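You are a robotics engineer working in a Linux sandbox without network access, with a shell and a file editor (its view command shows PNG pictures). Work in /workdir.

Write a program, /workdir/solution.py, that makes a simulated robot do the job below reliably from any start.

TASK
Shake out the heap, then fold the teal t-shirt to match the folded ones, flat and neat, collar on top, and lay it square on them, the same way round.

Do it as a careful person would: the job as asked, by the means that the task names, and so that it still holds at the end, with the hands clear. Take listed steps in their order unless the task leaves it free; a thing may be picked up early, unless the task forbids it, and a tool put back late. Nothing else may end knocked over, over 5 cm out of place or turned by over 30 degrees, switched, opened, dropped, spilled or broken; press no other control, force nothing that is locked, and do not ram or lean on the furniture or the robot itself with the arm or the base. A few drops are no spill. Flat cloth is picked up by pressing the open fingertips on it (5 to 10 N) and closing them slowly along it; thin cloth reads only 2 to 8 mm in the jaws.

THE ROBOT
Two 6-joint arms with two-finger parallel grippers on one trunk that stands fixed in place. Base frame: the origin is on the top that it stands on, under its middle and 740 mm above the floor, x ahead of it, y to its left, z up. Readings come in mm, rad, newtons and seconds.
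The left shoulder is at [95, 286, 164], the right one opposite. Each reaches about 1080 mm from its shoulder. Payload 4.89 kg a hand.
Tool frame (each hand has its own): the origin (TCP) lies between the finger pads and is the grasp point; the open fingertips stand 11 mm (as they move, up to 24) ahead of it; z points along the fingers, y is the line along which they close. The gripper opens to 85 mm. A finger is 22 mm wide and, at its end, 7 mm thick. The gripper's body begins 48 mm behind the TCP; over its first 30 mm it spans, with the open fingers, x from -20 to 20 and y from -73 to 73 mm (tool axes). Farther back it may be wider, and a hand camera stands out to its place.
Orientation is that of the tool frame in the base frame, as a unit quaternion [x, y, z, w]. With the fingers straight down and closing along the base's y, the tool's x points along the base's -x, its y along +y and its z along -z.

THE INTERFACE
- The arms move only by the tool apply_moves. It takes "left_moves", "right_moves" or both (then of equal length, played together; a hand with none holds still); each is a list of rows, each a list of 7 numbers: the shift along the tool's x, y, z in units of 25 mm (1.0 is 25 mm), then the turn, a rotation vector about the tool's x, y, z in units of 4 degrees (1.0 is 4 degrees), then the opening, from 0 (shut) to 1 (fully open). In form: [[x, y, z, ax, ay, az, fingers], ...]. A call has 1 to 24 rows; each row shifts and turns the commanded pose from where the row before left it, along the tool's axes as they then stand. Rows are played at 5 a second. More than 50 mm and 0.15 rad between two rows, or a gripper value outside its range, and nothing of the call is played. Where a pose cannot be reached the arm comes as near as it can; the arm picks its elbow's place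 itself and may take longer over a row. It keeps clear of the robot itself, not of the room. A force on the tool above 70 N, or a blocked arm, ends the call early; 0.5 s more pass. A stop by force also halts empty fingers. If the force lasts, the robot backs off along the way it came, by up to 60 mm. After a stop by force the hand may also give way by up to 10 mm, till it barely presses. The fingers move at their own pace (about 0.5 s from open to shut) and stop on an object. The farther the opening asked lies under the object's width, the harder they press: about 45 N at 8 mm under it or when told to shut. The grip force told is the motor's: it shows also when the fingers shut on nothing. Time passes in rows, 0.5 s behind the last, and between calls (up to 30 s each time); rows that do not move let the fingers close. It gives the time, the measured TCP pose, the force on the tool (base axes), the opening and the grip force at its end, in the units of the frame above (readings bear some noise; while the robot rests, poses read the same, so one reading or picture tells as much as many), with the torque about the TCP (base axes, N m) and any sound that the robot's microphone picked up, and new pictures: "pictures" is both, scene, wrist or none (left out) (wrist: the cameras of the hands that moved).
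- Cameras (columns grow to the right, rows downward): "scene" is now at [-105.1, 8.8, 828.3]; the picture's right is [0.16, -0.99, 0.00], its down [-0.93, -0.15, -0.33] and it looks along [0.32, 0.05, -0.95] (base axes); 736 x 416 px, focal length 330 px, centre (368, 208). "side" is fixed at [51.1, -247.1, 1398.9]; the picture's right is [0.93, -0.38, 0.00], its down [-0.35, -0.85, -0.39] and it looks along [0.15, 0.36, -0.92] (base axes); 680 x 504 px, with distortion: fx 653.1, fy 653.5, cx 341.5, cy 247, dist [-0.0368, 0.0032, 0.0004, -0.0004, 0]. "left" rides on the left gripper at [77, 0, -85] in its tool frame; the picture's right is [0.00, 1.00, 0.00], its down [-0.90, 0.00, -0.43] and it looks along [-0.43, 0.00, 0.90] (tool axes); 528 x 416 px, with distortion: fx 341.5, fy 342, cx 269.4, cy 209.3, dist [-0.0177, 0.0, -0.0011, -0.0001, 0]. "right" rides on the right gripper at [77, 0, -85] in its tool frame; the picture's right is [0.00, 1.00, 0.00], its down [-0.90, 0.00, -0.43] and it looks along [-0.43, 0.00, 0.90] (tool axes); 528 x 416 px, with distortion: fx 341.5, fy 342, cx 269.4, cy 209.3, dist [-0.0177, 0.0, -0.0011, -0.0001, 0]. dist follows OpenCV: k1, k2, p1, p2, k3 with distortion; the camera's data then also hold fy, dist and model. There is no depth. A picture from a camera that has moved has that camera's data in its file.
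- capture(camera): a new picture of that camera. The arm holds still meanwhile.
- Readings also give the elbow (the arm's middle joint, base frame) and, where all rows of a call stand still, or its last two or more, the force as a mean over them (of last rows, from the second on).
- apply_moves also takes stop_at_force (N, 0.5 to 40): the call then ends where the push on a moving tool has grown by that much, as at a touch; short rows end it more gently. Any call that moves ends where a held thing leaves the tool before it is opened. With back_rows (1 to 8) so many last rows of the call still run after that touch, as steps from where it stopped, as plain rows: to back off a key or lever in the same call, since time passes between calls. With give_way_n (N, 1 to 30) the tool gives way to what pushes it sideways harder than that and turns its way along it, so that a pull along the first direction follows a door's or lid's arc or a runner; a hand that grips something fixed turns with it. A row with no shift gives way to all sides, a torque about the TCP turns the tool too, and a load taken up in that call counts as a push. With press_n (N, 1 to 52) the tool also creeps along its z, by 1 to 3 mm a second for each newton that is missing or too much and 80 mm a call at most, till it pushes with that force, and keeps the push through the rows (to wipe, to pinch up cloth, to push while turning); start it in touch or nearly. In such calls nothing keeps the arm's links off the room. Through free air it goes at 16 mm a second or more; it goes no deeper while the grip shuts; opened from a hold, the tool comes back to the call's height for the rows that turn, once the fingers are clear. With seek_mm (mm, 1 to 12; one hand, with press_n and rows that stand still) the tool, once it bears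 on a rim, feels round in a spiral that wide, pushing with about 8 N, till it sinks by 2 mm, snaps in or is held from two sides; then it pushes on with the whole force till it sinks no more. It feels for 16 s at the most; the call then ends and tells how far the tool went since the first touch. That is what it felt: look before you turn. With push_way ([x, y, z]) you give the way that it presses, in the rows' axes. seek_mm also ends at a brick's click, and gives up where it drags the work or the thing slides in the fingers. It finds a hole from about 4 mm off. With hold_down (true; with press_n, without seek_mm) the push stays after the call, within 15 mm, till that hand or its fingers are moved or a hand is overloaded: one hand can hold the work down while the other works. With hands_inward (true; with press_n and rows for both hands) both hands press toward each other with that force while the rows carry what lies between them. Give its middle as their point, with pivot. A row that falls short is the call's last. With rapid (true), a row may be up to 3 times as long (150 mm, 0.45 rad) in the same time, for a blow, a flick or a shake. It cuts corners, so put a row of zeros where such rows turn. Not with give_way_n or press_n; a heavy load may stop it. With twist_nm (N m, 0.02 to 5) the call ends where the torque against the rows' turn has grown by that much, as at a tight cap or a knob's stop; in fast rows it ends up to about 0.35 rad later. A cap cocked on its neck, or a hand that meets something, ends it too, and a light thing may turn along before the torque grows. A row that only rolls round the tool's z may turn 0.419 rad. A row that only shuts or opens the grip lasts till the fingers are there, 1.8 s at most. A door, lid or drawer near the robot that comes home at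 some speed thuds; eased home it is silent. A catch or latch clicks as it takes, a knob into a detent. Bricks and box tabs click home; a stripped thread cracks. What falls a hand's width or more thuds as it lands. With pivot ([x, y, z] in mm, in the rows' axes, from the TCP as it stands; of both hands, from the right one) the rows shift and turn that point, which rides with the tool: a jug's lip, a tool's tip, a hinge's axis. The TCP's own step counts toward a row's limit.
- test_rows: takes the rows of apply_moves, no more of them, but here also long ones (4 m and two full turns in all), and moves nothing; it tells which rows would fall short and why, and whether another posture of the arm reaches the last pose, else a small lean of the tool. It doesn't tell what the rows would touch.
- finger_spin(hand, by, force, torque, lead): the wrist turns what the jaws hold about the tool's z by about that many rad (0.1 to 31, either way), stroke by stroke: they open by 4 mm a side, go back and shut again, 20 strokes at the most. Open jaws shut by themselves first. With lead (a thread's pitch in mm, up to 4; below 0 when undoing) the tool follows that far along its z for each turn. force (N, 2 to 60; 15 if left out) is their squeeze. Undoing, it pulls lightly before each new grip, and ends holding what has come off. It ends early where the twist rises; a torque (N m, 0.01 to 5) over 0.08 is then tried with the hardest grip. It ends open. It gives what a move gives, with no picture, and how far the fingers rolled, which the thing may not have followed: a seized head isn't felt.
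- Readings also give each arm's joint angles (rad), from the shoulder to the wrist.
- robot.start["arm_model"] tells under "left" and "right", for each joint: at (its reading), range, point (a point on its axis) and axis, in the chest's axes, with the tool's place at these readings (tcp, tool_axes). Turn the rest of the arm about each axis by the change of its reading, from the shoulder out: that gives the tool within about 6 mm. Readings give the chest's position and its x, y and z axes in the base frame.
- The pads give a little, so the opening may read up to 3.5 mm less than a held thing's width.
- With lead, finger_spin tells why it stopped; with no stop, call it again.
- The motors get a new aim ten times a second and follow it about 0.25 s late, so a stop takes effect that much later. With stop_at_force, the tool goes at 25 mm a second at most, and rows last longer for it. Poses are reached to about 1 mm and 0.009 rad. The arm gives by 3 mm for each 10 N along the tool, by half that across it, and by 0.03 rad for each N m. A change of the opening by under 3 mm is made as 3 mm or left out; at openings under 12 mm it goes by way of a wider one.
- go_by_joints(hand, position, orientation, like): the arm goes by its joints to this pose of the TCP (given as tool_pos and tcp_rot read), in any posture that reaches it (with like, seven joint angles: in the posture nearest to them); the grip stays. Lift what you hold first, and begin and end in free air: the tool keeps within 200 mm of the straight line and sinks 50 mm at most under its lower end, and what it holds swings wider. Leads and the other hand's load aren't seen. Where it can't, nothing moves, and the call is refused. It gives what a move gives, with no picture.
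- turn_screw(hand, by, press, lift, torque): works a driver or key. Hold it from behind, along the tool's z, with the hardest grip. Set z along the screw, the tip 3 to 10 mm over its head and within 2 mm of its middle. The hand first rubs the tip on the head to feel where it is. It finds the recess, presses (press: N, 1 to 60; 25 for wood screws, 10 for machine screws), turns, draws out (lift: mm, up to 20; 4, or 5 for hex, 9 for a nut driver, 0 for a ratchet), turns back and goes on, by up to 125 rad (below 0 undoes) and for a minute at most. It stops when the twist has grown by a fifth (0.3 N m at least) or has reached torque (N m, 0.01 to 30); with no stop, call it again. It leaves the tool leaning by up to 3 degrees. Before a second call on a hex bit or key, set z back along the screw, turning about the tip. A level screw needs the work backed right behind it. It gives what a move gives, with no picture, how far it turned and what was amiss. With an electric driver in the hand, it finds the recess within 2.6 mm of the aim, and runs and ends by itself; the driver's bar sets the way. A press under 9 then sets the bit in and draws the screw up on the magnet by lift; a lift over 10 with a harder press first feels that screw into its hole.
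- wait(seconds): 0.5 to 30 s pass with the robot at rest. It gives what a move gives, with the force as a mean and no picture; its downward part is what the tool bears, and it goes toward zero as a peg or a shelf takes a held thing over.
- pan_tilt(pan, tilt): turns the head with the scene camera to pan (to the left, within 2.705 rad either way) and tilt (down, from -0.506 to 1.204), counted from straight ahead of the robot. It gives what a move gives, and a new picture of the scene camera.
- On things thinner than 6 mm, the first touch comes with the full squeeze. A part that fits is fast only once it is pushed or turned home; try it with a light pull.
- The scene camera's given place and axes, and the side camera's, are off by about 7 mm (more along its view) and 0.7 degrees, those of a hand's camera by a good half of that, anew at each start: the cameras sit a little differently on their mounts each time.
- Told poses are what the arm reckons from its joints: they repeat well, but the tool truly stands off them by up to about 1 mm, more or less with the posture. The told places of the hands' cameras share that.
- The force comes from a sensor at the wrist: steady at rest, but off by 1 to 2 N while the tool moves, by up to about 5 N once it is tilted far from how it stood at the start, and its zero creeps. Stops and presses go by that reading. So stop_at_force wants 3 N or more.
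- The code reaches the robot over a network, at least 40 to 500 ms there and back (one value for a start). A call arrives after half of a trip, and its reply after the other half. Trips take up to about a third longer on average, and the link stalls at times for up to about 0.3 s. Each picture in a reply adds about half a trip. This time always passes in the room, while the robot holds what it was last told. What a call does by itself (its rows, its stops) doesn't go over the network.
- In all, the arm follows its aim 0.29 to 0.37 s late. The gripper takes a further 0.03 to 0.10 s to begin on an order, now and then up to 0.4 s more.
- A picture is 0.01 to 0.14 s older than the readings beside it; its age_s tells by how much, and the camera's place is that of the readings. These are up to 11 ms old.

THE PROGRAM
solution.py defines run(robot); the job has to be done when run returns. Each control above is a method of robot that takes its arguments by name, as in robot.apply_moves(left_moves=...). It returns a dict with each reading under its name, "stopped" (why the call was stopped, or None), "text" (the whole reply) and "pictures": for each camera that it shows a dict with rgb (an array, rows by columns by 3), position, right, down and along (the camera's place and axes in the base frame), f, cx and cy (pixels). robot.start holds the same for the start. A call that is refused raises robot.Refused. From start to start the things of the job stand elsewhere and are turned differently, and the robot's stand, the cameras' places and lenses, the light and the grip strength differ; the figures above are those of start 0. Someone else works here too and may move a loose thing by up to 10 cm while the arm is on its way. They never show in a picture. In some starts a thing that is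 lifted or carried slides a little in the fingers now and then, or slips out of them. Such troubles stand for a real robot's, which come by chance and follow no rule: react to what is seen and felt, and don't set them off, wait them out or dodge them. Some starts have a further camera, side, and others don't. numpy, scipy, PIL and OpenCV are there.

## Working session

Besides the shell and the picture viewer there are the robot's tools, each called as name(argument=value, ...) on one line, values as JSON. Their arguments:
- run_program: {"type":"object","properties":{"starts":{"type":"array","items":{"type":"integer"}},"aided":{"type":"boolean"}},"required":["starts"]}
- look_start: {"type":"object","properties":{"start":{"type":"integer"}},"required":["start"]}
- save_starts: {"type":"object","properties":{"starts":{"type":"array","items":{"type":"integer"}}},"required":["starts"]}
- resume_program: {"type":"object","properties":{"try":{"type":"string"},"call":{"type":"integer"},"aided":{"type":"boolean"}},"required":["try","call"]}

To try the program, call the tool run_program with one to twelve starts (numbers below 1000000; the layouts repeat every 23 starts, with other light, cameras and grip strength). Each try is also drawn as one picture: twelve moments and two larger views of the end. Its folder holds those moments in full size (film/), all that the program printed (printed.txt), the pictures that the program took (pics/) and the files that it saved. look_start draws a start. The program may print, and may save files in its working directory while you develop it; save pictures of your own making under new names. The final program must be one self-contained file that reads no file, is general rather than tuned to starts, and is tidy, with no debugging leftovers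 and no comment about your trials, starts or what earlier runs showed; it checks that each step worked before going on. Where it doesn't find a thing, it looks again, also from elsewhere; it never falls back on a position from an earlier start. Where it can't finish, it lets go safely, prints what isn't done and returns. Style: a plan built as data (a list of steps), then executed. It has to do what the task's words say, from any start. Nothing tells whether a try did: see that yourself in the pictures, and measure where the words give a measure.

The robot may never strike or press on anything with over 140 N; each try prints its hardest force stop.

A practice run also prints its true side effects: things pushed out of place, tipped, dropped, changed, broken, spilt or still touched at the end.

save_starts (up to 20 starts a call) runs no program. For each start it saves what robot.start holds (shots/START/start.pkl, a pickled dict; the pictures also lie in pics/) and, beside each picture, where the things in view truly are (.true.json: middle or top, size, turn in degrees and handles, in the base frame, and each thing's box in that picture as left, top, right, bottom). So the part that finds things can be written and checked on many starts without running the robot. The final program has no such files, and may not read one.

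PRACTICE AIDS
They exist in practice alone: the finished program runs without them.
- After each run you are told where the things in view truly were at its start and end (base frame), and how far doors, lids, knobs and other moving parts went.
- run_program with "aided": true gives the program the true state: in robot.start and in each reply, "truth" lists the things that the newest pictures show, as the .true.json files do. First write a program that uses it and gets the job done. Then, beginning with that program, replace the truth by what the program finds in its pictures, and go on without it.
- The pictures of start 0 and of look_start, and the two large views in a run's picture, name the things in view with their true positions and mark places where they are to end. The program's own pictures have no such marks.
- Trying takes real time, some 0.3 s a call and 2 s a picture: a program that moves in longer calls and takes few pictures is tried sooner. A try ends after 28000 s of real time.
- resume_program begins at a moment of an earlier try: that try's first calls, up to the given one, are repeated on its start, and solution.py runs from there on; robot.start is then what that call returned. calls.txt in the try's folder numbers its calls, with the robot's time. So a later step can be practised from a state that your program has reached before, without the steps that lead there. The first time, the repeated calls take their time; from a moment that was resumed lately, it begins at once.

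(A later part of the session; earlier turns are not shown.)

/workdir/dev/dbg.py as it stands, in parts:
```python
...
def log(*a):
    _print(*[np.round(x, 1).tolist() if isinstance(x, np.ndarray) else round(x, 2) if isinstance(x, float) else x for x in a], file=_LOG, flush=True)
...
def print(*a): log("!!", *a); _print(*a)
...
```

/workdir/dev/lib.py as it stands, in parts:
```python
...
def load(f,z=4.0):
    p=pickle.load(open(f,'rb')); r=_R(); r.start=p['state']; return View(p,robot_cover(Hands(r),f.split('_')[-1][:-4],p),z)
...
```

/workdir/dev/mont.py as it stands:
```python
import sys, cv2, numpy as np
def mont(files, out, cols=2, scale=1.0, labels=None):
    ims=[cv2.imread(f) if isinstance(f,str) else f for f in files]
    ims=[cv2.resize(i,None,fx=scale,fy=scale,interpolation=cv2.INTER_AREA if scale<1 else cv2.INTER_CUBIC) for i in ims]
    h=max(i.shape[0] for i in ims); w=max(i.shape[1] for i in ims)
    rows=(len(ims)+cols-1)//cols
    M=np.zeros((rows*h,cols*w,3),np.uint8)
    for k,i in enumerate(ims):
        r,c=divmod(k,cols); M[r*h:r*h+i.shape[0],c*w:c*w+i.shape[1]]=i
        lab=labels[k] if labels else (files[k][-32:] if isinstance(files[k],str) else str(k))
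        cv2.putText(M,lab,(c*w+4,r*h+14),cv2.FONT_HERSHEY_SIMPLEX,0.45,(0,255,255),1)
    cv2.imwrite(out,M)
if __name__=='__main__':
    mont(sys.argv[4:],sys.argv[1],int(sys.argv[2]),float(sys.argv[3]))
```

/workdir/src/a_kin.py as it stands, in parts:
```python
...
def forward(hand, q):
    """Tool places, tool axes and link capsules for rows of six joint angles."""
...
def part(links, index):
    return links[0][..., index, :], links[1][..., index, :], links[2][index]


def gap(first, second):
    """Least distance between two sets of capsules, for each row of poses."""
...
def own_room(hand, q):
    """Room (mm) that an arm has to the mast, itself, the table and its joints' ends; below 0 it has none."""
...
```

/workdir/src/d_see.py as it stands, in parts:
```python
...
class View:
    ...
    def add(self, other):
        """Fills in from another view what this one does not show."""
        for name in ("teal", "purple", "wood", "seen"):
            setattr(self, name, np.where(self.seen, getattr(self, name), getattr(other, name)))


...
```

```bash
cd /workdir && cat > /tmp/q22.py <<'E'
import glob,pickle,sys
for d in sorted(glob.glob('/workdir/runs/'+sys.argv[1])):
    last={}
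    for f in sorted(glob.glob(d+'/p[0-9]*.pkl')):
        T=pickle.load(open(f,'rb'))['state'].get('truth') or []
        T=T if isinstance(T,list) else T['things']
        for t in T:
            if t['name']!='teal t-shirt':
                p=t.get('middle'); k=(t['name'],round(p[2]/20))
                if k in last and max(abs(a-b) for a,b in zip(p,last[k]))>2: print(d[-8:],f[-16:],t['name'],last[k],'->',p)
                last[k]=p
E
python3 /tmp/q22.py '022_*'; for s in "118 106 130" "134 110 138" "134 170 198" "130 26 39" "132 26 39"; do set -- $s; echo "== $1"; awk -v a=$2 -v b=$3 '/^#/{n=substr($1,2)+0} n>=a&&n<=b' runs/022_start$1/log.txt | grep -v "truth\|travel\|approach" | sed 's/real=[0-9]* cpu=[0-9]* //; s/F\[[^]]*\] //g' | cut -c1-170; done; grep choose runs/022_start1{30,32,34,22,18,24}/log.txt
```

```text
== 118
#106 t=331.2 left look<see<check_flat
     flatness [11.983, 14.529, 30.687, 0.153, 0.0, 172.644]
!! check that it lies flat: the shirt does not lie flat and face down
     find_neck [456. -41.] misfit 2.4 expected False area 135
     find_hem [112. 227.] misfit 5.1 half 154
     plan_lift ([[231.0, 312.0], [36.0, 100.0]], (None, True))
#109 t=341.8  squeeze<pinch<take<spread_once<spread_out | l [232, 312, 8] w4.3 | r [35, 101, 11] w5.0
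#110 t=345.4  hang<spread_once<spread_out | l [232, 173, 517] w4.0 | r [364, -61, 518] w4.3
#111 t=347.6  hang<spread_once<spread_out | l [220, 192, 517] w4.0 | r [375, -80, 518] w4.3 STOP stopped in row 3 (left hand): the force on the tool changed by as much
#112 t=351.0  shake<hang<spread_once<spread_out | l [225, 184, 518] w4.0 | r [370, -72, 519] w4.3
     hang 157
#113 t=353.9  lay<spread_once<spread_out | l [320, 241, 519] w4.0 | r [468, -17, 519] w4.3
#114 t=357.7  put<lay<spread_once<spread_out | l [93, 89, 22] w4.0 | r [227, -135, 20] w4.3
#115 t=359.1  grip<put<lay<spread_once<spread_out | l [93, 89, 22] w34.0 | r [226, -135, 20] w34.3
#116 t=360.5  put<lay<spread_once<spread_out | l [74, 77, 85] w34.0 | r [204, -148, 85] w34.3
#118 t=363.6 right look<see<spread_out
     find_neck [347.  60.] misfit -0.0 expected [342.  82.] area 76
     find_hem [370.   6.] misfit 12.2 half 154
     plan_lift ([[329.0, 103.0], [292.0, -163.0]], (None, True))
#121 t=376.4  squeeze<pinch<take<spread_once<spread_out | l [329, 102, 5] w3.6 | r [292, -163, 7] w3.6
#122 t=379.8  hang<spread_once<spread_out | l [236, 169, 518] w3.3 | r [363, -52, 517] w3.6
#123 t=382.4  hang<spread_once<spread_out | l [221, 194, 518] w3.3 | r [377, -78, 517] w3.6 STOP stopped in row 4 (left hand): the force on the tool changed by as much
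#124 t=385.8  shake<hang<spread_once<spread_out | l [227, 185, 517] w3.3 | r [373, -69, 517] w3.6
     hang 156
#125 t=388.8  lay<spread_once<spread_out | l [319, 240, 520] w3.3 | r [468, -17, 520] w3.6
#126 t=392.4  put<lay<spread_once<spread_out | l [94, 91, 21] w3.3 | r [228, -139, 20] w3.6
#127 t=393.9  grip<put<lay<spread_once<spread_out | l [94, 91, 21] w34.0 | r [228, -139, 20] w34.3
#128 t=395.4  put<lay<spread_once<spread_out | l [74, 78, 84] w34.3 | r [203, -148, 84] w34.3
#130 t=398.1 right look<see<spread_out
     find_neck [86. 50.] misfit 3.6 expected False area 72
!! spread it out: the shirt is still tangled
== 134
#110 t=308.3 left look<see<check_flat
     flatness [25.802, 9.168, 16.88, 0.12, 0.0, 216.889]
!! check that it lies flat: the shirt does not lie flat and face down
     find_neck [394. 101.] misfit 3.6 expected False area 139
     find_hem [131. 254.] misfit 4.2 half 146
     plan_lift ([[261.0, 307.0], [31.0, 156.0]], (['right'], True))
#113 t=317.6  squeeze<pinch<take<spread_once<spread_out | r [30, 156, 6] w4.1
#114 t=321.5  take<spread_once<spread_out | r [358, 169, 126] w3.5
#117 t=333.2  squeeze<pinch<take<spread_once<spread_out | l [261, 307, 7] w3.2
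#118 t=336.8  hang<spread_once<spread_out | l [195, 159, 518] w3.2 | r [343, -51, 521] w3.5
#119 t=338.4  hang<spread_once<spread_out | l [188, 169, 518] w3.2 | r [350, -61, 520] w3.5 STOP stopped in row 2 (left hand): the force on the tool changed by as much
#120 t=341.6  shake<hang<spread_once<spread_out | l [194, 161, 518] w3.2 | r [345, -53, 520] w3.5
     hang 140
#121 t=344.5  lay<spread_once<spread_out | l [282, 226, 519] w2.7 | r [434, 9, 520] w3.5
#122 t=348.0  put<lay<spread_once<spread_out | l [113, 102, 21] w2.7 | r [262, -110, 20] w3.5
#123 t=349.2  grip<put<lay<spread_once<spread_out | l [113, 102, 21] w34.0 | r [262, -110, 20] w33.5
#124 t=350.3  put<lay<spread_once<spread_out | l [92, 90, 84] w34.0 | r [241, -124, 85] w33.5
#126 t=353.0 left look<see<spread_out
     find_neck [355.  83.] misfit 3.0 expected [353. 113.] area 65
     find_hem [143. -29.] misfit 15.0 half 146
     plan_lift ([[336.0, 135.0], [197.0, -112.0]], (None, True))
#129 t=366.1  squeeze<pinch<take<spread_once<spread_out | l [337, 136, 5] w4.1 | r [198, -112, 6] w4.3
#130 t=369.7  hang<spread_once<spread_out | l [190, 167, 516] w4.1 | r [345, -52, 517] w4.1
#131 t=371.8  hang<spread_once<spread_out | l [179, 185, 516] w3.5 | r [358, -71, 517] w4.1 STOP stopped in row 3 (right hand): the force on the tool changed by as muc
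#132 t=375.0  shake<hang<spread_once<spread_out | l [183, 177, 517] w3.5 | r [352, -63, 517] w4.1
     hang 156
#133 t=377.1  lay<spread_once<spread_out | l [274, 239, 520] w3.5 | r [444, -4, 520] w4.1
#134 t=381.4  put<lay<spread_once<spread_out | l [110, 105, 20] w3.5 | r [259, -108, 22] w4.1
#135 t=382.6  grip<put<lay<spread_once<spread_out | l [110, 104, 20] w34.3 | r [259, -108, 21] w33.5
#136 t=383.8  put<lay<spread_once<spread_out | l [91, 90, 84] w34.3 | r [240, -124, 84] w34.0
#138 t=387.9 left look<see<spread_out
     find_neck [215.  10.] misfit 3.6 expected False area 37
!! spread it out: the shirt is still tangled
== 134
#170 t=473.7 left look<see<spread_out
     find_neck [183. -77.] misfit 3.9 expected False area 69
     find_hem [315.  90.] misfit 1.7 half 162
     plan_lift ([[387.0, -48.0], [208.0, 201.0]], (['right'], True))
#173 t=487.4  squeeze<pinch<take<spread_once<spread_out | r [208, 201, 4] w3.2
#174 t=491.0  take<spread_once<spread_out | r [250, -150, 126] w3.2
#177 t=499.2  squeeze<pinch<take<spread_once<spread_out | l [386, -48, 5] w3.5
#178 t=504.3  hang<spread_once<spread_out | l [186, 174, 518] w3.2 | r [352, -65, 520] w2.7
#179 t=506.6  hang<spread_once<spread_out | l [168, 198, 517] w3.2 | r [368, -88, 520] w2.7 STOP stopped in row 4 (right hand): the force on the tool changed by as muc
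#180 t=509.8  shake<hang<spread_once<spread_out | l [174, 190, 518] w3.2 | r [363, -80, 520] w2.7
     hang 174
#181 t=512.6  lay<spread_once<spread_out | l [264, 253, 520] w3.2 | r [454, -19, 520] w2.7
#182 t=516.2  put<lay<spread_once<spread_out | l [112, 106, 20] w3.2 | r [263, -111, 20] w2.7
#183 t=517.4  grip<put<lay<spread_once<spread_out | l [112, 106, 20] w34.0 | r [263, -111, 20] w34.0
#184 t=518.9  put<lay<spread_once<spread_out | l [92, 89, 84] w34.0 | r [241, -123, 84] w34.0
#186 t=521.5 left look<see<spread_out
     find_neck [304. 142.] misfit 2.8 expected [350. 112.] area 77
     find_hem [366.  53.] misfit 14.0 half 154
     plan_lift ([[337.0, 105.0], [241.0, -133.0]], (None, True))
#189 t=533.9  squeeze<pinch<take<spread_once<spread_out | l [337, 104, 5] w2.7 | r [243, -131, 9] w6.5
#190 t=537.5  hang<spread_once<spread_out | l [199, 151, 518] w2.4 | r [340, -44, 517] w4.3
#191 t=540.0  hang<spread_once<spread_out | l [179, 181, 518] w1.9 | r [360, -73, 517] w4.3 STOP stopped in row 4 (right hand): the force on the tool changed by as muc
#192 t=543.2  shake<hang<spread_once<spread_out | l [184, 173, 518] w1.9 | r [354, -65, 517] w4.3
     hang 156
#193 t=546.8  lay<spread_once<spread_out | l [274, 239, 520] w1.1 | r [443, -4, 521] w4.3
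#194 t=550.2  put<lay<spread_once<spread_out | l [112, 103, 21] w1.1 | r [262, -113, 22] w4.3
#195 t=551.9  grip<put<lay<spread_once<spread_out | l [112, 103, 21] w34.3 | r [262, -114, 23] w34.3
#196 t=554.0  put<lay<spread_once<spread_out | l [92, 89, 85] w34.3 | r [243, -123, 82] w34.3
#198 t=556.7 left look<see<spread_out
     find_neck [215.  54.] misfit 3.7 expected False area 43
!! spread it out: the shirt is still tangled
== 130
#26 t=73.5 left look<see<spread_out
     find_neck [ 93. 191.] misfit 3.9 expected False area 52
     find_hem [100. 138.] misfit 17.4 half 170
     plan_lift ([[106.0, 312.0], [257.0, -116.0]], (None, True))
#29 t=87.5  squeeze<pinch<take<spread_once<spread_out | l [107, 312, 11] w3.8 | r [257, -115, 6] w3.8
#30 t=91.4  hang<spread_once<spread_out | l [417, 47, 518] w3.8 | r [106, -263, 519] w3.5
#31 t=94.2  hang<spread_once<spread_out | l [442, 71, 519] w3.8 | r [77, -292, 519] w3.5 STOP stopped in row 5 (left hand): the force on the tool changed by as much
#32 t=97.5  shake<hang<spread_once<spread_out | l [435, 64, 519] w3.8 | r [85, -285, 519] w3.5
     hang 257
!! spread it out: the arms have no room to spread the shirt
#33 t=103.2  let_go | l [248, 143, 70] w3.8 | r [3, -100, 70] w3.5
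#34 t=104.6  grip<let_go | l [248, 143, 70] w42.9 | r [3, -100, 71] w42.2
#35 t=105.9  shift<let_go | l [249, 143, 150] w42.9 | r [3, -100, 150] w42.2
#37 t=110.2  head_view<see<spread_out
#39 t=113.9 left look<see<spread_out
     find_neck [180. -76.] misfit 2.9 expected False area 41
!! spread it out: the shirt is still tangled
== 132
#26 t=84.7 left look<see<spread_out
     find_neck [134. -88.] misfit 4.1 expected False area 59
     find_hem [266. -32.] misfit 18.9 half 162
     plan_lift ([[129.0, 288.0], [256.0, -184.0]], (None, True))
#29 t=96.8  squeeze<pinch<take<spread_once<spread_out | l [130, 287, 11] w4.3 | r [255, -183, 7] w3.2
#30 t=100.2  hang<spread_once<spread_out | l [410, 18, 516] w4.3 | r [74, -316, 517] w1.9
#31 t=103.2  hang<spread_once<spread_out | l [438, 47, 521] w4.3 | r [47, -344, 519] w1.9 STOP stopped in row 5 (left hand): the force on the tool changed by as much
#32 t=106.5  shake<hang<spread_once<spread_out | l [431, 41, 519] w4.3 | r [53, -337, 520] w1.9
     hang 277
!! spread it out: the arms have no room to spread the shirt
#33 t=112.5  let_go | l [240, 120, 72] w4.3 | r [-23, -145, 70] w1.9
#34 t=114.0  grip<let_go | l [240, 120, 72] w42.4 | r [-23, -146, 70] w42.1
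#35 t=115.2  shift<let_go | l [239, 119, 149] w42.4 | r [-23, -145, 150] w42.1
#37 t=119.5  head_view<see<spread_out
#39 t=124.1 right look<see<spread_out
     find_neck [219.  66.] misfit 9.5 expected [222. 136.] area 40
!! spread it out: the shirt is still tangled
runs/022_start130/log.txt:     choose_lane (array([168., -20.]), -45)
runs/022_start130/log.txt:     choose_bed (array([258.,  40.]), -55)
runs/022_start130/log.txt:     choose_trail (array([174.,  40.]), 100)
runs/022_start132/log.txt:     choose_lane (array([150., -56.]), -45)
runs/022_start132/log.txt:     choose_bed (array([252.,  40.]), -55)
runs/022_start132/log.txt:     choose_trail (array([162.,  34.]), 100)
runs/022_start134/log.txt:     choose_lane (array([162., -20.]), 35)
runs/022_start134/log.txt:     choose_bed (array([258.,  40.]), -60)
runs/022_start134/log.txt:     choose_trail (array([192.,  28.]), 90)
runs/022_start122/log.txt:     choose_lane (array([162.,  10.]), 25)
runs/022_start122/log.txt:     choose_bed (array([252.,  46.]), -60)
runs/022_start122/log.txt:     choose_trail (array([198.,  40.]), 95)
runs/022_start122/log.txt:     choose_lane (array([162., -32.]), 30)
runs/022_start122/log.txt:     choose_bed (array([258.,  40.]), -60)
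runs/022_start122/log.txt:     choose_trail (array([192.,  34.]), 95)
runs/022_start118/log.txt:     choose_lane (array([186.,  -8.]), 30)
runs/022_start118/log.txt:     choose_bed (array([270.,  64.]), -45)
runs/022_start118/log.txt:     choose_trail (array([192.,  10.]), 90)
runs/022_start124/log.txt:     choose_lane (array([240.,  28.]), -40)
runs/022_start124/log.txt:     choose_bed (array([276.,  34.]), -55)
runs/022_start124/log.txt:     choose_trail (array([228.,  40.]), 90)
runs/022_start124/log.txt:     choose_lane (array([252.,  16.]), -45)
runs/022_start124/log.txt:     choose_bed (array([276.,  34.]), -55)
runs/022_start124/log.txt:     choose_trail (array([228.,  40.]), 90)
runs/022_start124/log.txt:     choose_lane (array([252.,  22.]), -45)
runs/022_start124/log.txt:     choose_bed (array([276.,  34.]), -55)
runs/022_start124/log.txt:     choose_trail (array([228.,  46.]), 90)
runs/022_start124/log.txt:     choose_lane (array([252.,  22.]), -45)
runs/022_start124/log.txt:     choose_bed (array([276.,  34.]), -55)
runs/022_start124/log.txt:     choose_trail (array([228.,  40.]), 90)Traceback (most recent call last):
  File "/tmp/q22.py", line 9, in <module>
    p=t.get('middle'); k=(t['name'],round(p[2]/20))
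                                          ~^^^
TypeError: 'NoneType' object is not subscriptable
```

```bash
cd /workdir && python3 - <<'E'
import glob,pickle
T=pickle.load(open(sorted(glob.glob('/workdir/runs/022_start118/p0*_left.pkl'))[0],'rb'))['state']['truth']
print(T)
E
sed -i "s/p=t.get('middle')/p=t.get('middle') or t.get('top') or t.get('position') or t.get('pos')/" /tmp/q22.py; python3 /tmp/q22.py '022_*' 2>&1 | tail -20; ls runs/022_start118/
```

```text
[{'name': 'teal t-shirt', 'centre': [217.0, 40.0, 30.0], 'corners': [[272.0, -65.0, 6.0], [287.0, 111.0, 9.0], [217.0, 173.0, 15.0], [136.0, -28.0, 13.0]], 'top_z': 88.0, 'own_corners': [[176.0, 109.0, 2.0], [189.0, 27.0, 5.0], [148.0, -13.0, 1.0], [240.0, 142.0, 1.0]], 'lies_open': 0.18, 'neck': [270.0, -47.0, 9.0]}, {'name': 'folded teal t-shirt', 'centre': [432.0, 304.0, 40.0], 'size': [215.0, 244.0, 21.0], 'yaw': 36.0, 'tilt': 0, 'foot_top_z': [30.0, 50.0]}, {'name': 'folded teal t-shirt', 'centre': [429.0, 314.0, 19.0], 'size': [215.0, 244.0, 21.0], 'yaw': 34.0, 'tilt': 0, 'foot_top_z': [7.0, 31.0]}]
Traceback (most recent call last):
  File "/tmp/q22.py", line 9, in <module>
    p=t.get('middle') or t.get('top') or t.get('position') or t.get('pos'); k=(t['name'],round(p[2]/20))
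                                                                                               ~^^^
TypeError: 'NoneType' object is not subscriptable
calls.txt
film
film.png
log.txt
p002_scene.pkl
p004_left.pkl
p006_left.pkl
p016_left.pkl
p026_right.pkl
p038_left.pkl
p050_left.pkl
p062_left.pkl
p074_right.pkl
p090_right.pkl
p106_left.pkl
p118_right.pkl
p130_right.pkl
p142_right.pkl
p152_left.pkl
p164_left.pkl
pics
printed.txt
solution.py
```

```bash
cd /workdir && sed -i "s/t.get('pos')/t.get('centre')/" /tmp/q22.py; python3 /tmp/q22.py '022_*' 2>&1 | tail -20; python3 /tmp/q22.py '017_*' 2>&1 | tail; sed -n 1,60p /tmp/b10.txt | tail -30; echo; head -24 /tmp/b6.txt
```

```text
start118 8/p118_right.pkl folded teal t-shirt [432.0, 304.0, 40.0] -> [411.0, 316.0, 40.0]
start118 8/p118_right.pkl folded teal t-shirt [429.0, 314.0, 19.0] -> [403.0, 319.0, 19.0]
start105 5/p030_right.pkl folded teal t-shirt [359.0, 317.0, 40.0] -> [361.0, 338.0, 40.0]
20.7  150 [150 -56] [100.0, 100.0, 100.0, np.float64(3.4), 100.0]
20.7  130 [138 -98] [100.0, 100.0, 100.0, np.float64(4.8), 100.0]
20.9  -80 [  12 -152] [2.9, 100.0, 100.0, 100.0, 1.1]
21.1  165 [186  16] [100.0, 100.0, np.float64(6.1), np.float64(7.2), 100.0]
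21.2 -100 [ -12 -152] [100.0, 100.0, 100.0, 100.0, 2.2]
21.2 -100 [  30 -158] [100.0, 100.0, np.float64(4.2), 100.0, 1.8]
21.3  160 [156 -38] [100.0, 100.0, 100.0, np.float64(4.9), 100.0]
21.5  -70 [  42 -146] [100.0, 100.0, 100.0, 100.0, 1.6]
21.8   50 [ -18 -152] [100.0, 100.0, 100.0, 100.0, 100.0]
21.8   40 [ -12 -158] [100.0, 100.0, 100.0, np.float64(7.7), 100.0]
21.9  -75 [  12 -152] [2.6, 100.0, 100.0, 100.0, 1.4]
21.9  -85 [ -18 -152] [3.0, 100.0, 100.0, np.float64(6.6), 1.5]
22.1  -95 [  18 -152] [100.0, 100.0, np.float64(5.2), 100.0, 1.4]
22.1  -75 [ -12 -158] [2.5, 100.0, 100.0, np.float64(5.6), 1.4]
22.2  -90 [ -12 -152] [100.0, 100.0, 100.0, 100.0, 1.6]
22.2  -90 [  12 -152] [100.0, 100.0, 100.0, 100.0, 1.1]
22.3  -75 [  30 -146] [3.2, 100.0, 100.0, 100.0, 1.1]
22.3  -80 [  42 -146] [2.9, 100.0, 100.0, 100.0, 1.1]
22.3  165 [156 -38] [100.0, 100.0, 100.0, 100.0, 8.3]
22.4  170 [156 -32] [100.0, 100.0, 100.0, 100.0, 8.5]
22.6   45 [ 204 -122] [100.0, 100.0, np.float64(4.2), 100.0, 1.9]
22.7  105 [ -24 -134] [100.0, 100.0, 100.0, 100.0, 100.0]
22.7  -65 [  -6 -170] [100.0, 100.0, 100.0, np.float64(5.9), 2.6]
22.7  -70 [  60 -140] [100.0, 100.0, 100.0, 100.0, 1.4]
22.8   55 [ -24 -134] [100.0, 100.0, 100.0, 100.0, 100.0]
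23.1  -85 [  48 -146] [3.2, 100.0, np.float64(4.8), 100.0, 0.9]
23.3  -70 [  24 -152] [3.7, 100.0, 100.0, 100.0, 1.8]
23.4   35 [  12 -170] [100.0, 100.0, 100.0, np.float64(6.6), 100.0]
23.5  -65 [  12 -158] [100.0, 100.0, 100.0, np.float64(6.6), 2.1]
23.8  -60 [  18 -164] [100.0, 100.0, 100.0, np.float64(7.6), 3.2]

0.2  -10 [360  88] [0.5, np.float64(3.8), np.float64(2.1), np.float64(2.5), 100.0]
0.2   -5 [360 118] [0.6, np.float64(4.0), np.float64(3.1), np.float64(2.0), 100.0]
0.2   -5 [372 106] [0.3, np.float64(3.6), np.float64(2.2), np.float64(1.7), 100.0]
0.2  -10 [360 106] [0.8, np.float64(4.7), np.float64(2.5), np.float64(2.3), 100.0]
0.2   -5 [348 106] [0.5, np.float64(4.0), np.float64(3.6), np.float64(2.5), 100.0]
0.2 -105 [348 130] [100.0, np.float64(4.2), np.float64(0.8), np.float64(8.3), 6.9]
0.2  -10 [372  76] [0.3, np.float64(3.5), np.float64(1.6), np.float64(1.6), 100.0]
0.3  -15 [366  76] [0.6, np.float64(3.8), np.float64(1.9), np.float64(1.9), 100.0]
0.3    0 [354 136] [0.5, np.float64(3.8), np.float64(7.2), np.float64(1.6), 100.0]
0.3  -10 [360 124] [0.8, np.float64(4.7), np.float64(2.7), np.float64(2.3), 100.0]
0.3   -5 [360 136] [0.7, np.float64(4.6), np.float64(3.5), np.float64(2.2), 100.0]
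0.3    0 [372 130] [0.3, np.float64(3.4), np.float64(3.2), np.float64(1.1), 100.0]
0.3 -110 [330 142] [100.0, np.float64(2.9), np.float64(0.9), np.float64(4.8), 7.1]
0.3 -105 [336 142] [100.0, np.float64(3.3), np.float64(1.3), np.float64(5.8), 7.1]
0.3 -100 [348 130] [100.0, np.float64(3.7), np.float64(1.3), np.float64(5.8), 6.9]
0.3    0 [336 130] [100.0, np.float64(4.3), np.float64(5.9), np.float64(2.4), 100.0]
0.3    0 [366 148] [0.5, np.float64(3.6), np.float64(4.2), np.float64(1.8), 100.0]
0.3 -100 [342 148] [100.0, np.float64(3.2), np.float64(1.3), np.float64(5.4), 7.1]
0.3  -15 [366  94] [0.6, np.float64(4.5), np.float64(2.0), np.float64(2.5), 100.0]
0.3    5 [360 148] [100.0, np.float64(3.3), np.float64(5.4), np.float64(1.1), 100.0]
0.3 -115 [318 154] [100.0, np.float64(5.5), np.float64(0.9), np.float64(3.3), 7.1]
0.3    5 [342 154] [100.0, np.float64(3.8), np.float64(10.5), np.float64(1.8), 100.0]
0.3 -110 [318 154] [100.0, np.float64(4.3), np.float64(1.4), np.float64(4.8), 7.1]
0.3  -15 [354 142] [0.8, np.float64(4.8), np.float64(3.3), np.float64(3.7), 100.0]
```

```bash
cd /workdir && mkdir -p dev/old4 && cp src/*.py dev/old4/ && cat > /tmp/q23.py <<'E'
exec(open('/workdir/dev/lib.py').read())
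import re
for f in sorted(glob.glob('/workdir/runs/0[12]*_start*/log.txt')):
    seen=set()
    for l in open(f):
        m=re.search(r'SHORT (\w+) hand ?\(row \d+: ([^;]*);.* Q (\[.*?\]) (\[.*?\])',l)
        if not m: continue
        ql,qr=np.array(eval(m[3])),np.array(eval(m[4])); key=(m[2],tuple(np.round(np.r_[ql,qr]*4)))
        if key in seen: continue
        seen.add(key)
        L,R=forward('left',ql)[2],forward('right',qr)[2]
        G=np.array([[gap(part(L,slice(i,i+1)),part(R,slice(j,j+1)))[0] for j in range(11)] for i in range(11)])
        o=np.dstack(np.unravel_index(np.argsort(G,None)[:3],G.shape))[0]
        print(f[14:26],m[1],m[2][-22:],[(int(i),int(j),round(G[i,j])) for i,j in o],own_room('left',ql).round(),own_room('right',qr).round())
E
python3 /tmp/q23.py | tail -40
```

```text
022_start122 right uld meet the other arm [(1, 8, 44), (1, 10, 45), (2, 7, 47)] [107.] [86.]
022_start122 left uld meet the other arm [(1, 8, 69), (2, 8, 72), (1, 10, 76)] [108.] [109.]
022_start122 left uld meet the other arm [(1, 8, 62), (2, 8, 64), (1, 10, 71)] [108.] [109.]
022_start122 right uld meet the other arm [(1, 8, 46), (1, 10, 48), (2, 7, 49)] [108.] [86.]
022_start122 left uld meet the other arm [(1, 8, 64), (2, 8, 68), (1, 10, 74)] [108.] [113.]
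022_start122 right uld meet the other arm [(1, 8, 32), (2, 7, 44), (1, 10, 45)] [109.] [91.]
022_start124 right uld meet the other arm [(1, 8, 26), (2, 8, 43), (1, 7, 43)] [108.] [79.]
022_start124 right uld meet the other arm [(1, 8, 38), (1, 10, 38), (2, 7, 45)] [107.] [84.]
022_start124 left uld meet the other arm [(2, 8, 49), (2, 7, 49), (2, 6, 49)] [108.] [116.]
022_start130 right uld meet the other arm [(1, 10, 20), (1, 8, 29), (2, 8, 35)] [108.] [88.]
022_start130 left uld meet the other arm [(1, 8, 32), (1, 10, 37), (2, 8, 42)] [109.] [84.]
022_start130 right uld meet the other arm [(1, 10, 34), (1, 8, 37), (2, 8, 45)] [108.] [88.]
022_start130 left uld meet the other arm [(1, 10, 50), (2, 7, 52), (2, 6, 55)] [106.] [115.]
022_start132 left uld meet the other arm [(2, 7, 42), (1, 10, 44), (2, 6, 45)] [112.] [65.]
```

```bash
cd /workdir && python3 - <<'E'
import re,glob
# area after each two-handed round, with span and what followed
for d in sorted(glob.glob('runs/022_start*')):
    L=open(d+'/log.txt').read().splitlines(); h=None; n=0; out=[]
    for i,l in enumerate(L):
        m=re.match(r'#(\d+)',l)
        if m: n=int(m[1])
        m=re.match(r'\s+hang (\d+)',l)
        if m: h=int(m[1])
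        m=re.match(r'\s+find_neck .* misfit (\S+) expected (.*) area (\d+)',l)
        if m and h:
            hm=next((re.search(r'misfit (\S+) half (\d+)',x) for x in L[i:i+3] if 'find_hem' in x),None)
            out.append(f"#{n} h{h} a{m[3]} n{m[1]}{'' if m[2]=='False' else 'e'} {'hem'+hm[1] if hm else ''}"); h=None
    print(d[-3:],' | '.join(out))
E
```

```text
115 #40 h257 a117 n4.2 hem1.5 | #56 h183 a137 n-0.0e  | #103 h242 a81 n3.3 hem9.6 | #115 h240 a76 n2.4 hem9.0 | #127 h250 a61 n3.7 hem9.4 | #139 h237 a56 n4.1  | #179 h253 a92 n2.6 hem6.8 | #195 h180 a67 n4.4e hem14.9 | #209 h261 a82 n4.2e hem8.4 | #221 h214 a92 n3.3 hem3.4 | #237 h172 a126 n1.0e 
116 #40 h260 a92 n4.9 hem-0.3 | #56 h186 a129 n0.4e  | #68 h145 a170 n2.0  | #106 h259 a57 n3.9  | #140 h258 a48 n3.5  | #172 h268 a53 n3.4 
117 #38 h270 a70 n3.9 hem8.5 | #50 h223 a66 n3.2 hem0.8 | #66 h170 a106 n0.5e  | #82 h125 a141 n2.2 hem0.6 | #98 h173 a96 n1.1e  | #110 h137 a157 n1.3  | #122 h170 a162 n1.2  | #134 h177 a159 n1.7 hem1.2 | #146 h262 a55 n3.5  | #182 h251 a64 n4.0 hem0.9 | #198 h178 a108 n0.8e 
118 #38 h216 a82 n2.2  | #50 h176 a121 n4.4 hem2.3 | #62 h276 a62 n3.6 hem9.2 | #74 h218 a68 n3.7 hem2.6 | #90 h172 a108 n0.3e  | #106 h122 a135 n2.4 hem5.1 | #118 h157 a76 n-0.0e hem12.2 | #130 h156 a72 n3.6  | #164 h265 a45 n4.2 
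120 #38 h271 a70 n4.0 hem8.5 | #50 h255 a95 n3.7 hem-0.5 | #66 h184 a144 n0.7e  | #78 h137 a147 n1.8  | #90 h248 a73 n3.8 hem7.1 | #102 h164 a80 n5.0e hem10.9 | #114 h224 a83 n4.7e  | #150 h259 a46 n4.3  | #182 h285 a72 n4.0 hem9.7 | #194 h268 a92 n4.5 hem3.9 | #210 h170 a142 n0.4e 
122 #41 h260 a67 n4.9 hem11.5 | #53 h243 a48 n4.0  | #149 h235 a43 n4.2  | #183 h235 a52 n3.0  | #217 h260 a46 n5.9e 
123 #38 h276 a53 n4.2  | #70 h256 a77 n3.7 hem1.2 | #82 h173 a113 n2.3e  | #94 h140 a154 n3.6  | #158 h230 a57 n2.9  | #194 h279 a75 n9.2e hem8.5 | #206 h258 a69 n3.3 hem3.3 | #218 h172 a113 n2.1e 
124 
130 #39 h257 a41 n2.9  | #113 h208 a47 n3.5  | #147 h257 a51 n6.5e  | #183 h257 a65 n3.7 hem1.4 | #199 h180 a87 n0.0e 
132 #39 h277 a40 n9.5e  | #83 h225 a43 n3.8  | #117 h198 a37 n4.9  | #150 h285 a67 n3.4 hem9.2 | #163 h245 a62 n3.8 hem17.3
133 #38 h254 a72 n3.1 hem11.0 | #50 h165 a110 n3.4 hem2.9 | #66 h168 a142 n0.7e  | #140 h150 a56 n3.7 hem17.6 | #154 h252 a89 n3.7 hem5.4 | #166 h169 a97 n5.3e  | #180 h176 a125 n3.5 hem9.6 | #192 h202 a66 n4.1 hem9.1 | #204 h193 a79 n2.8 hem11.2 | #216 h240 a121 n3.5 hem11.4 | #230 h248 a119 n3.7 
134 #38 h251 a88 n4.0 hem3.4 | #50 h248 a47 n3.9  | #82 h270 a85 n4.1 hem4.1 | #94 h169 a85 n0.1e  | #110 h114 a139 n3.6 hem4.2 | #126 h140 a65 n3.0e hem15.0 | #138 h156 a37 n3.6  | #170 h254 a69 n3.9 hem1.7 | #186 h174 a77 n2.8e hem14.0 | #198 h156 a43 n3.7 
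```

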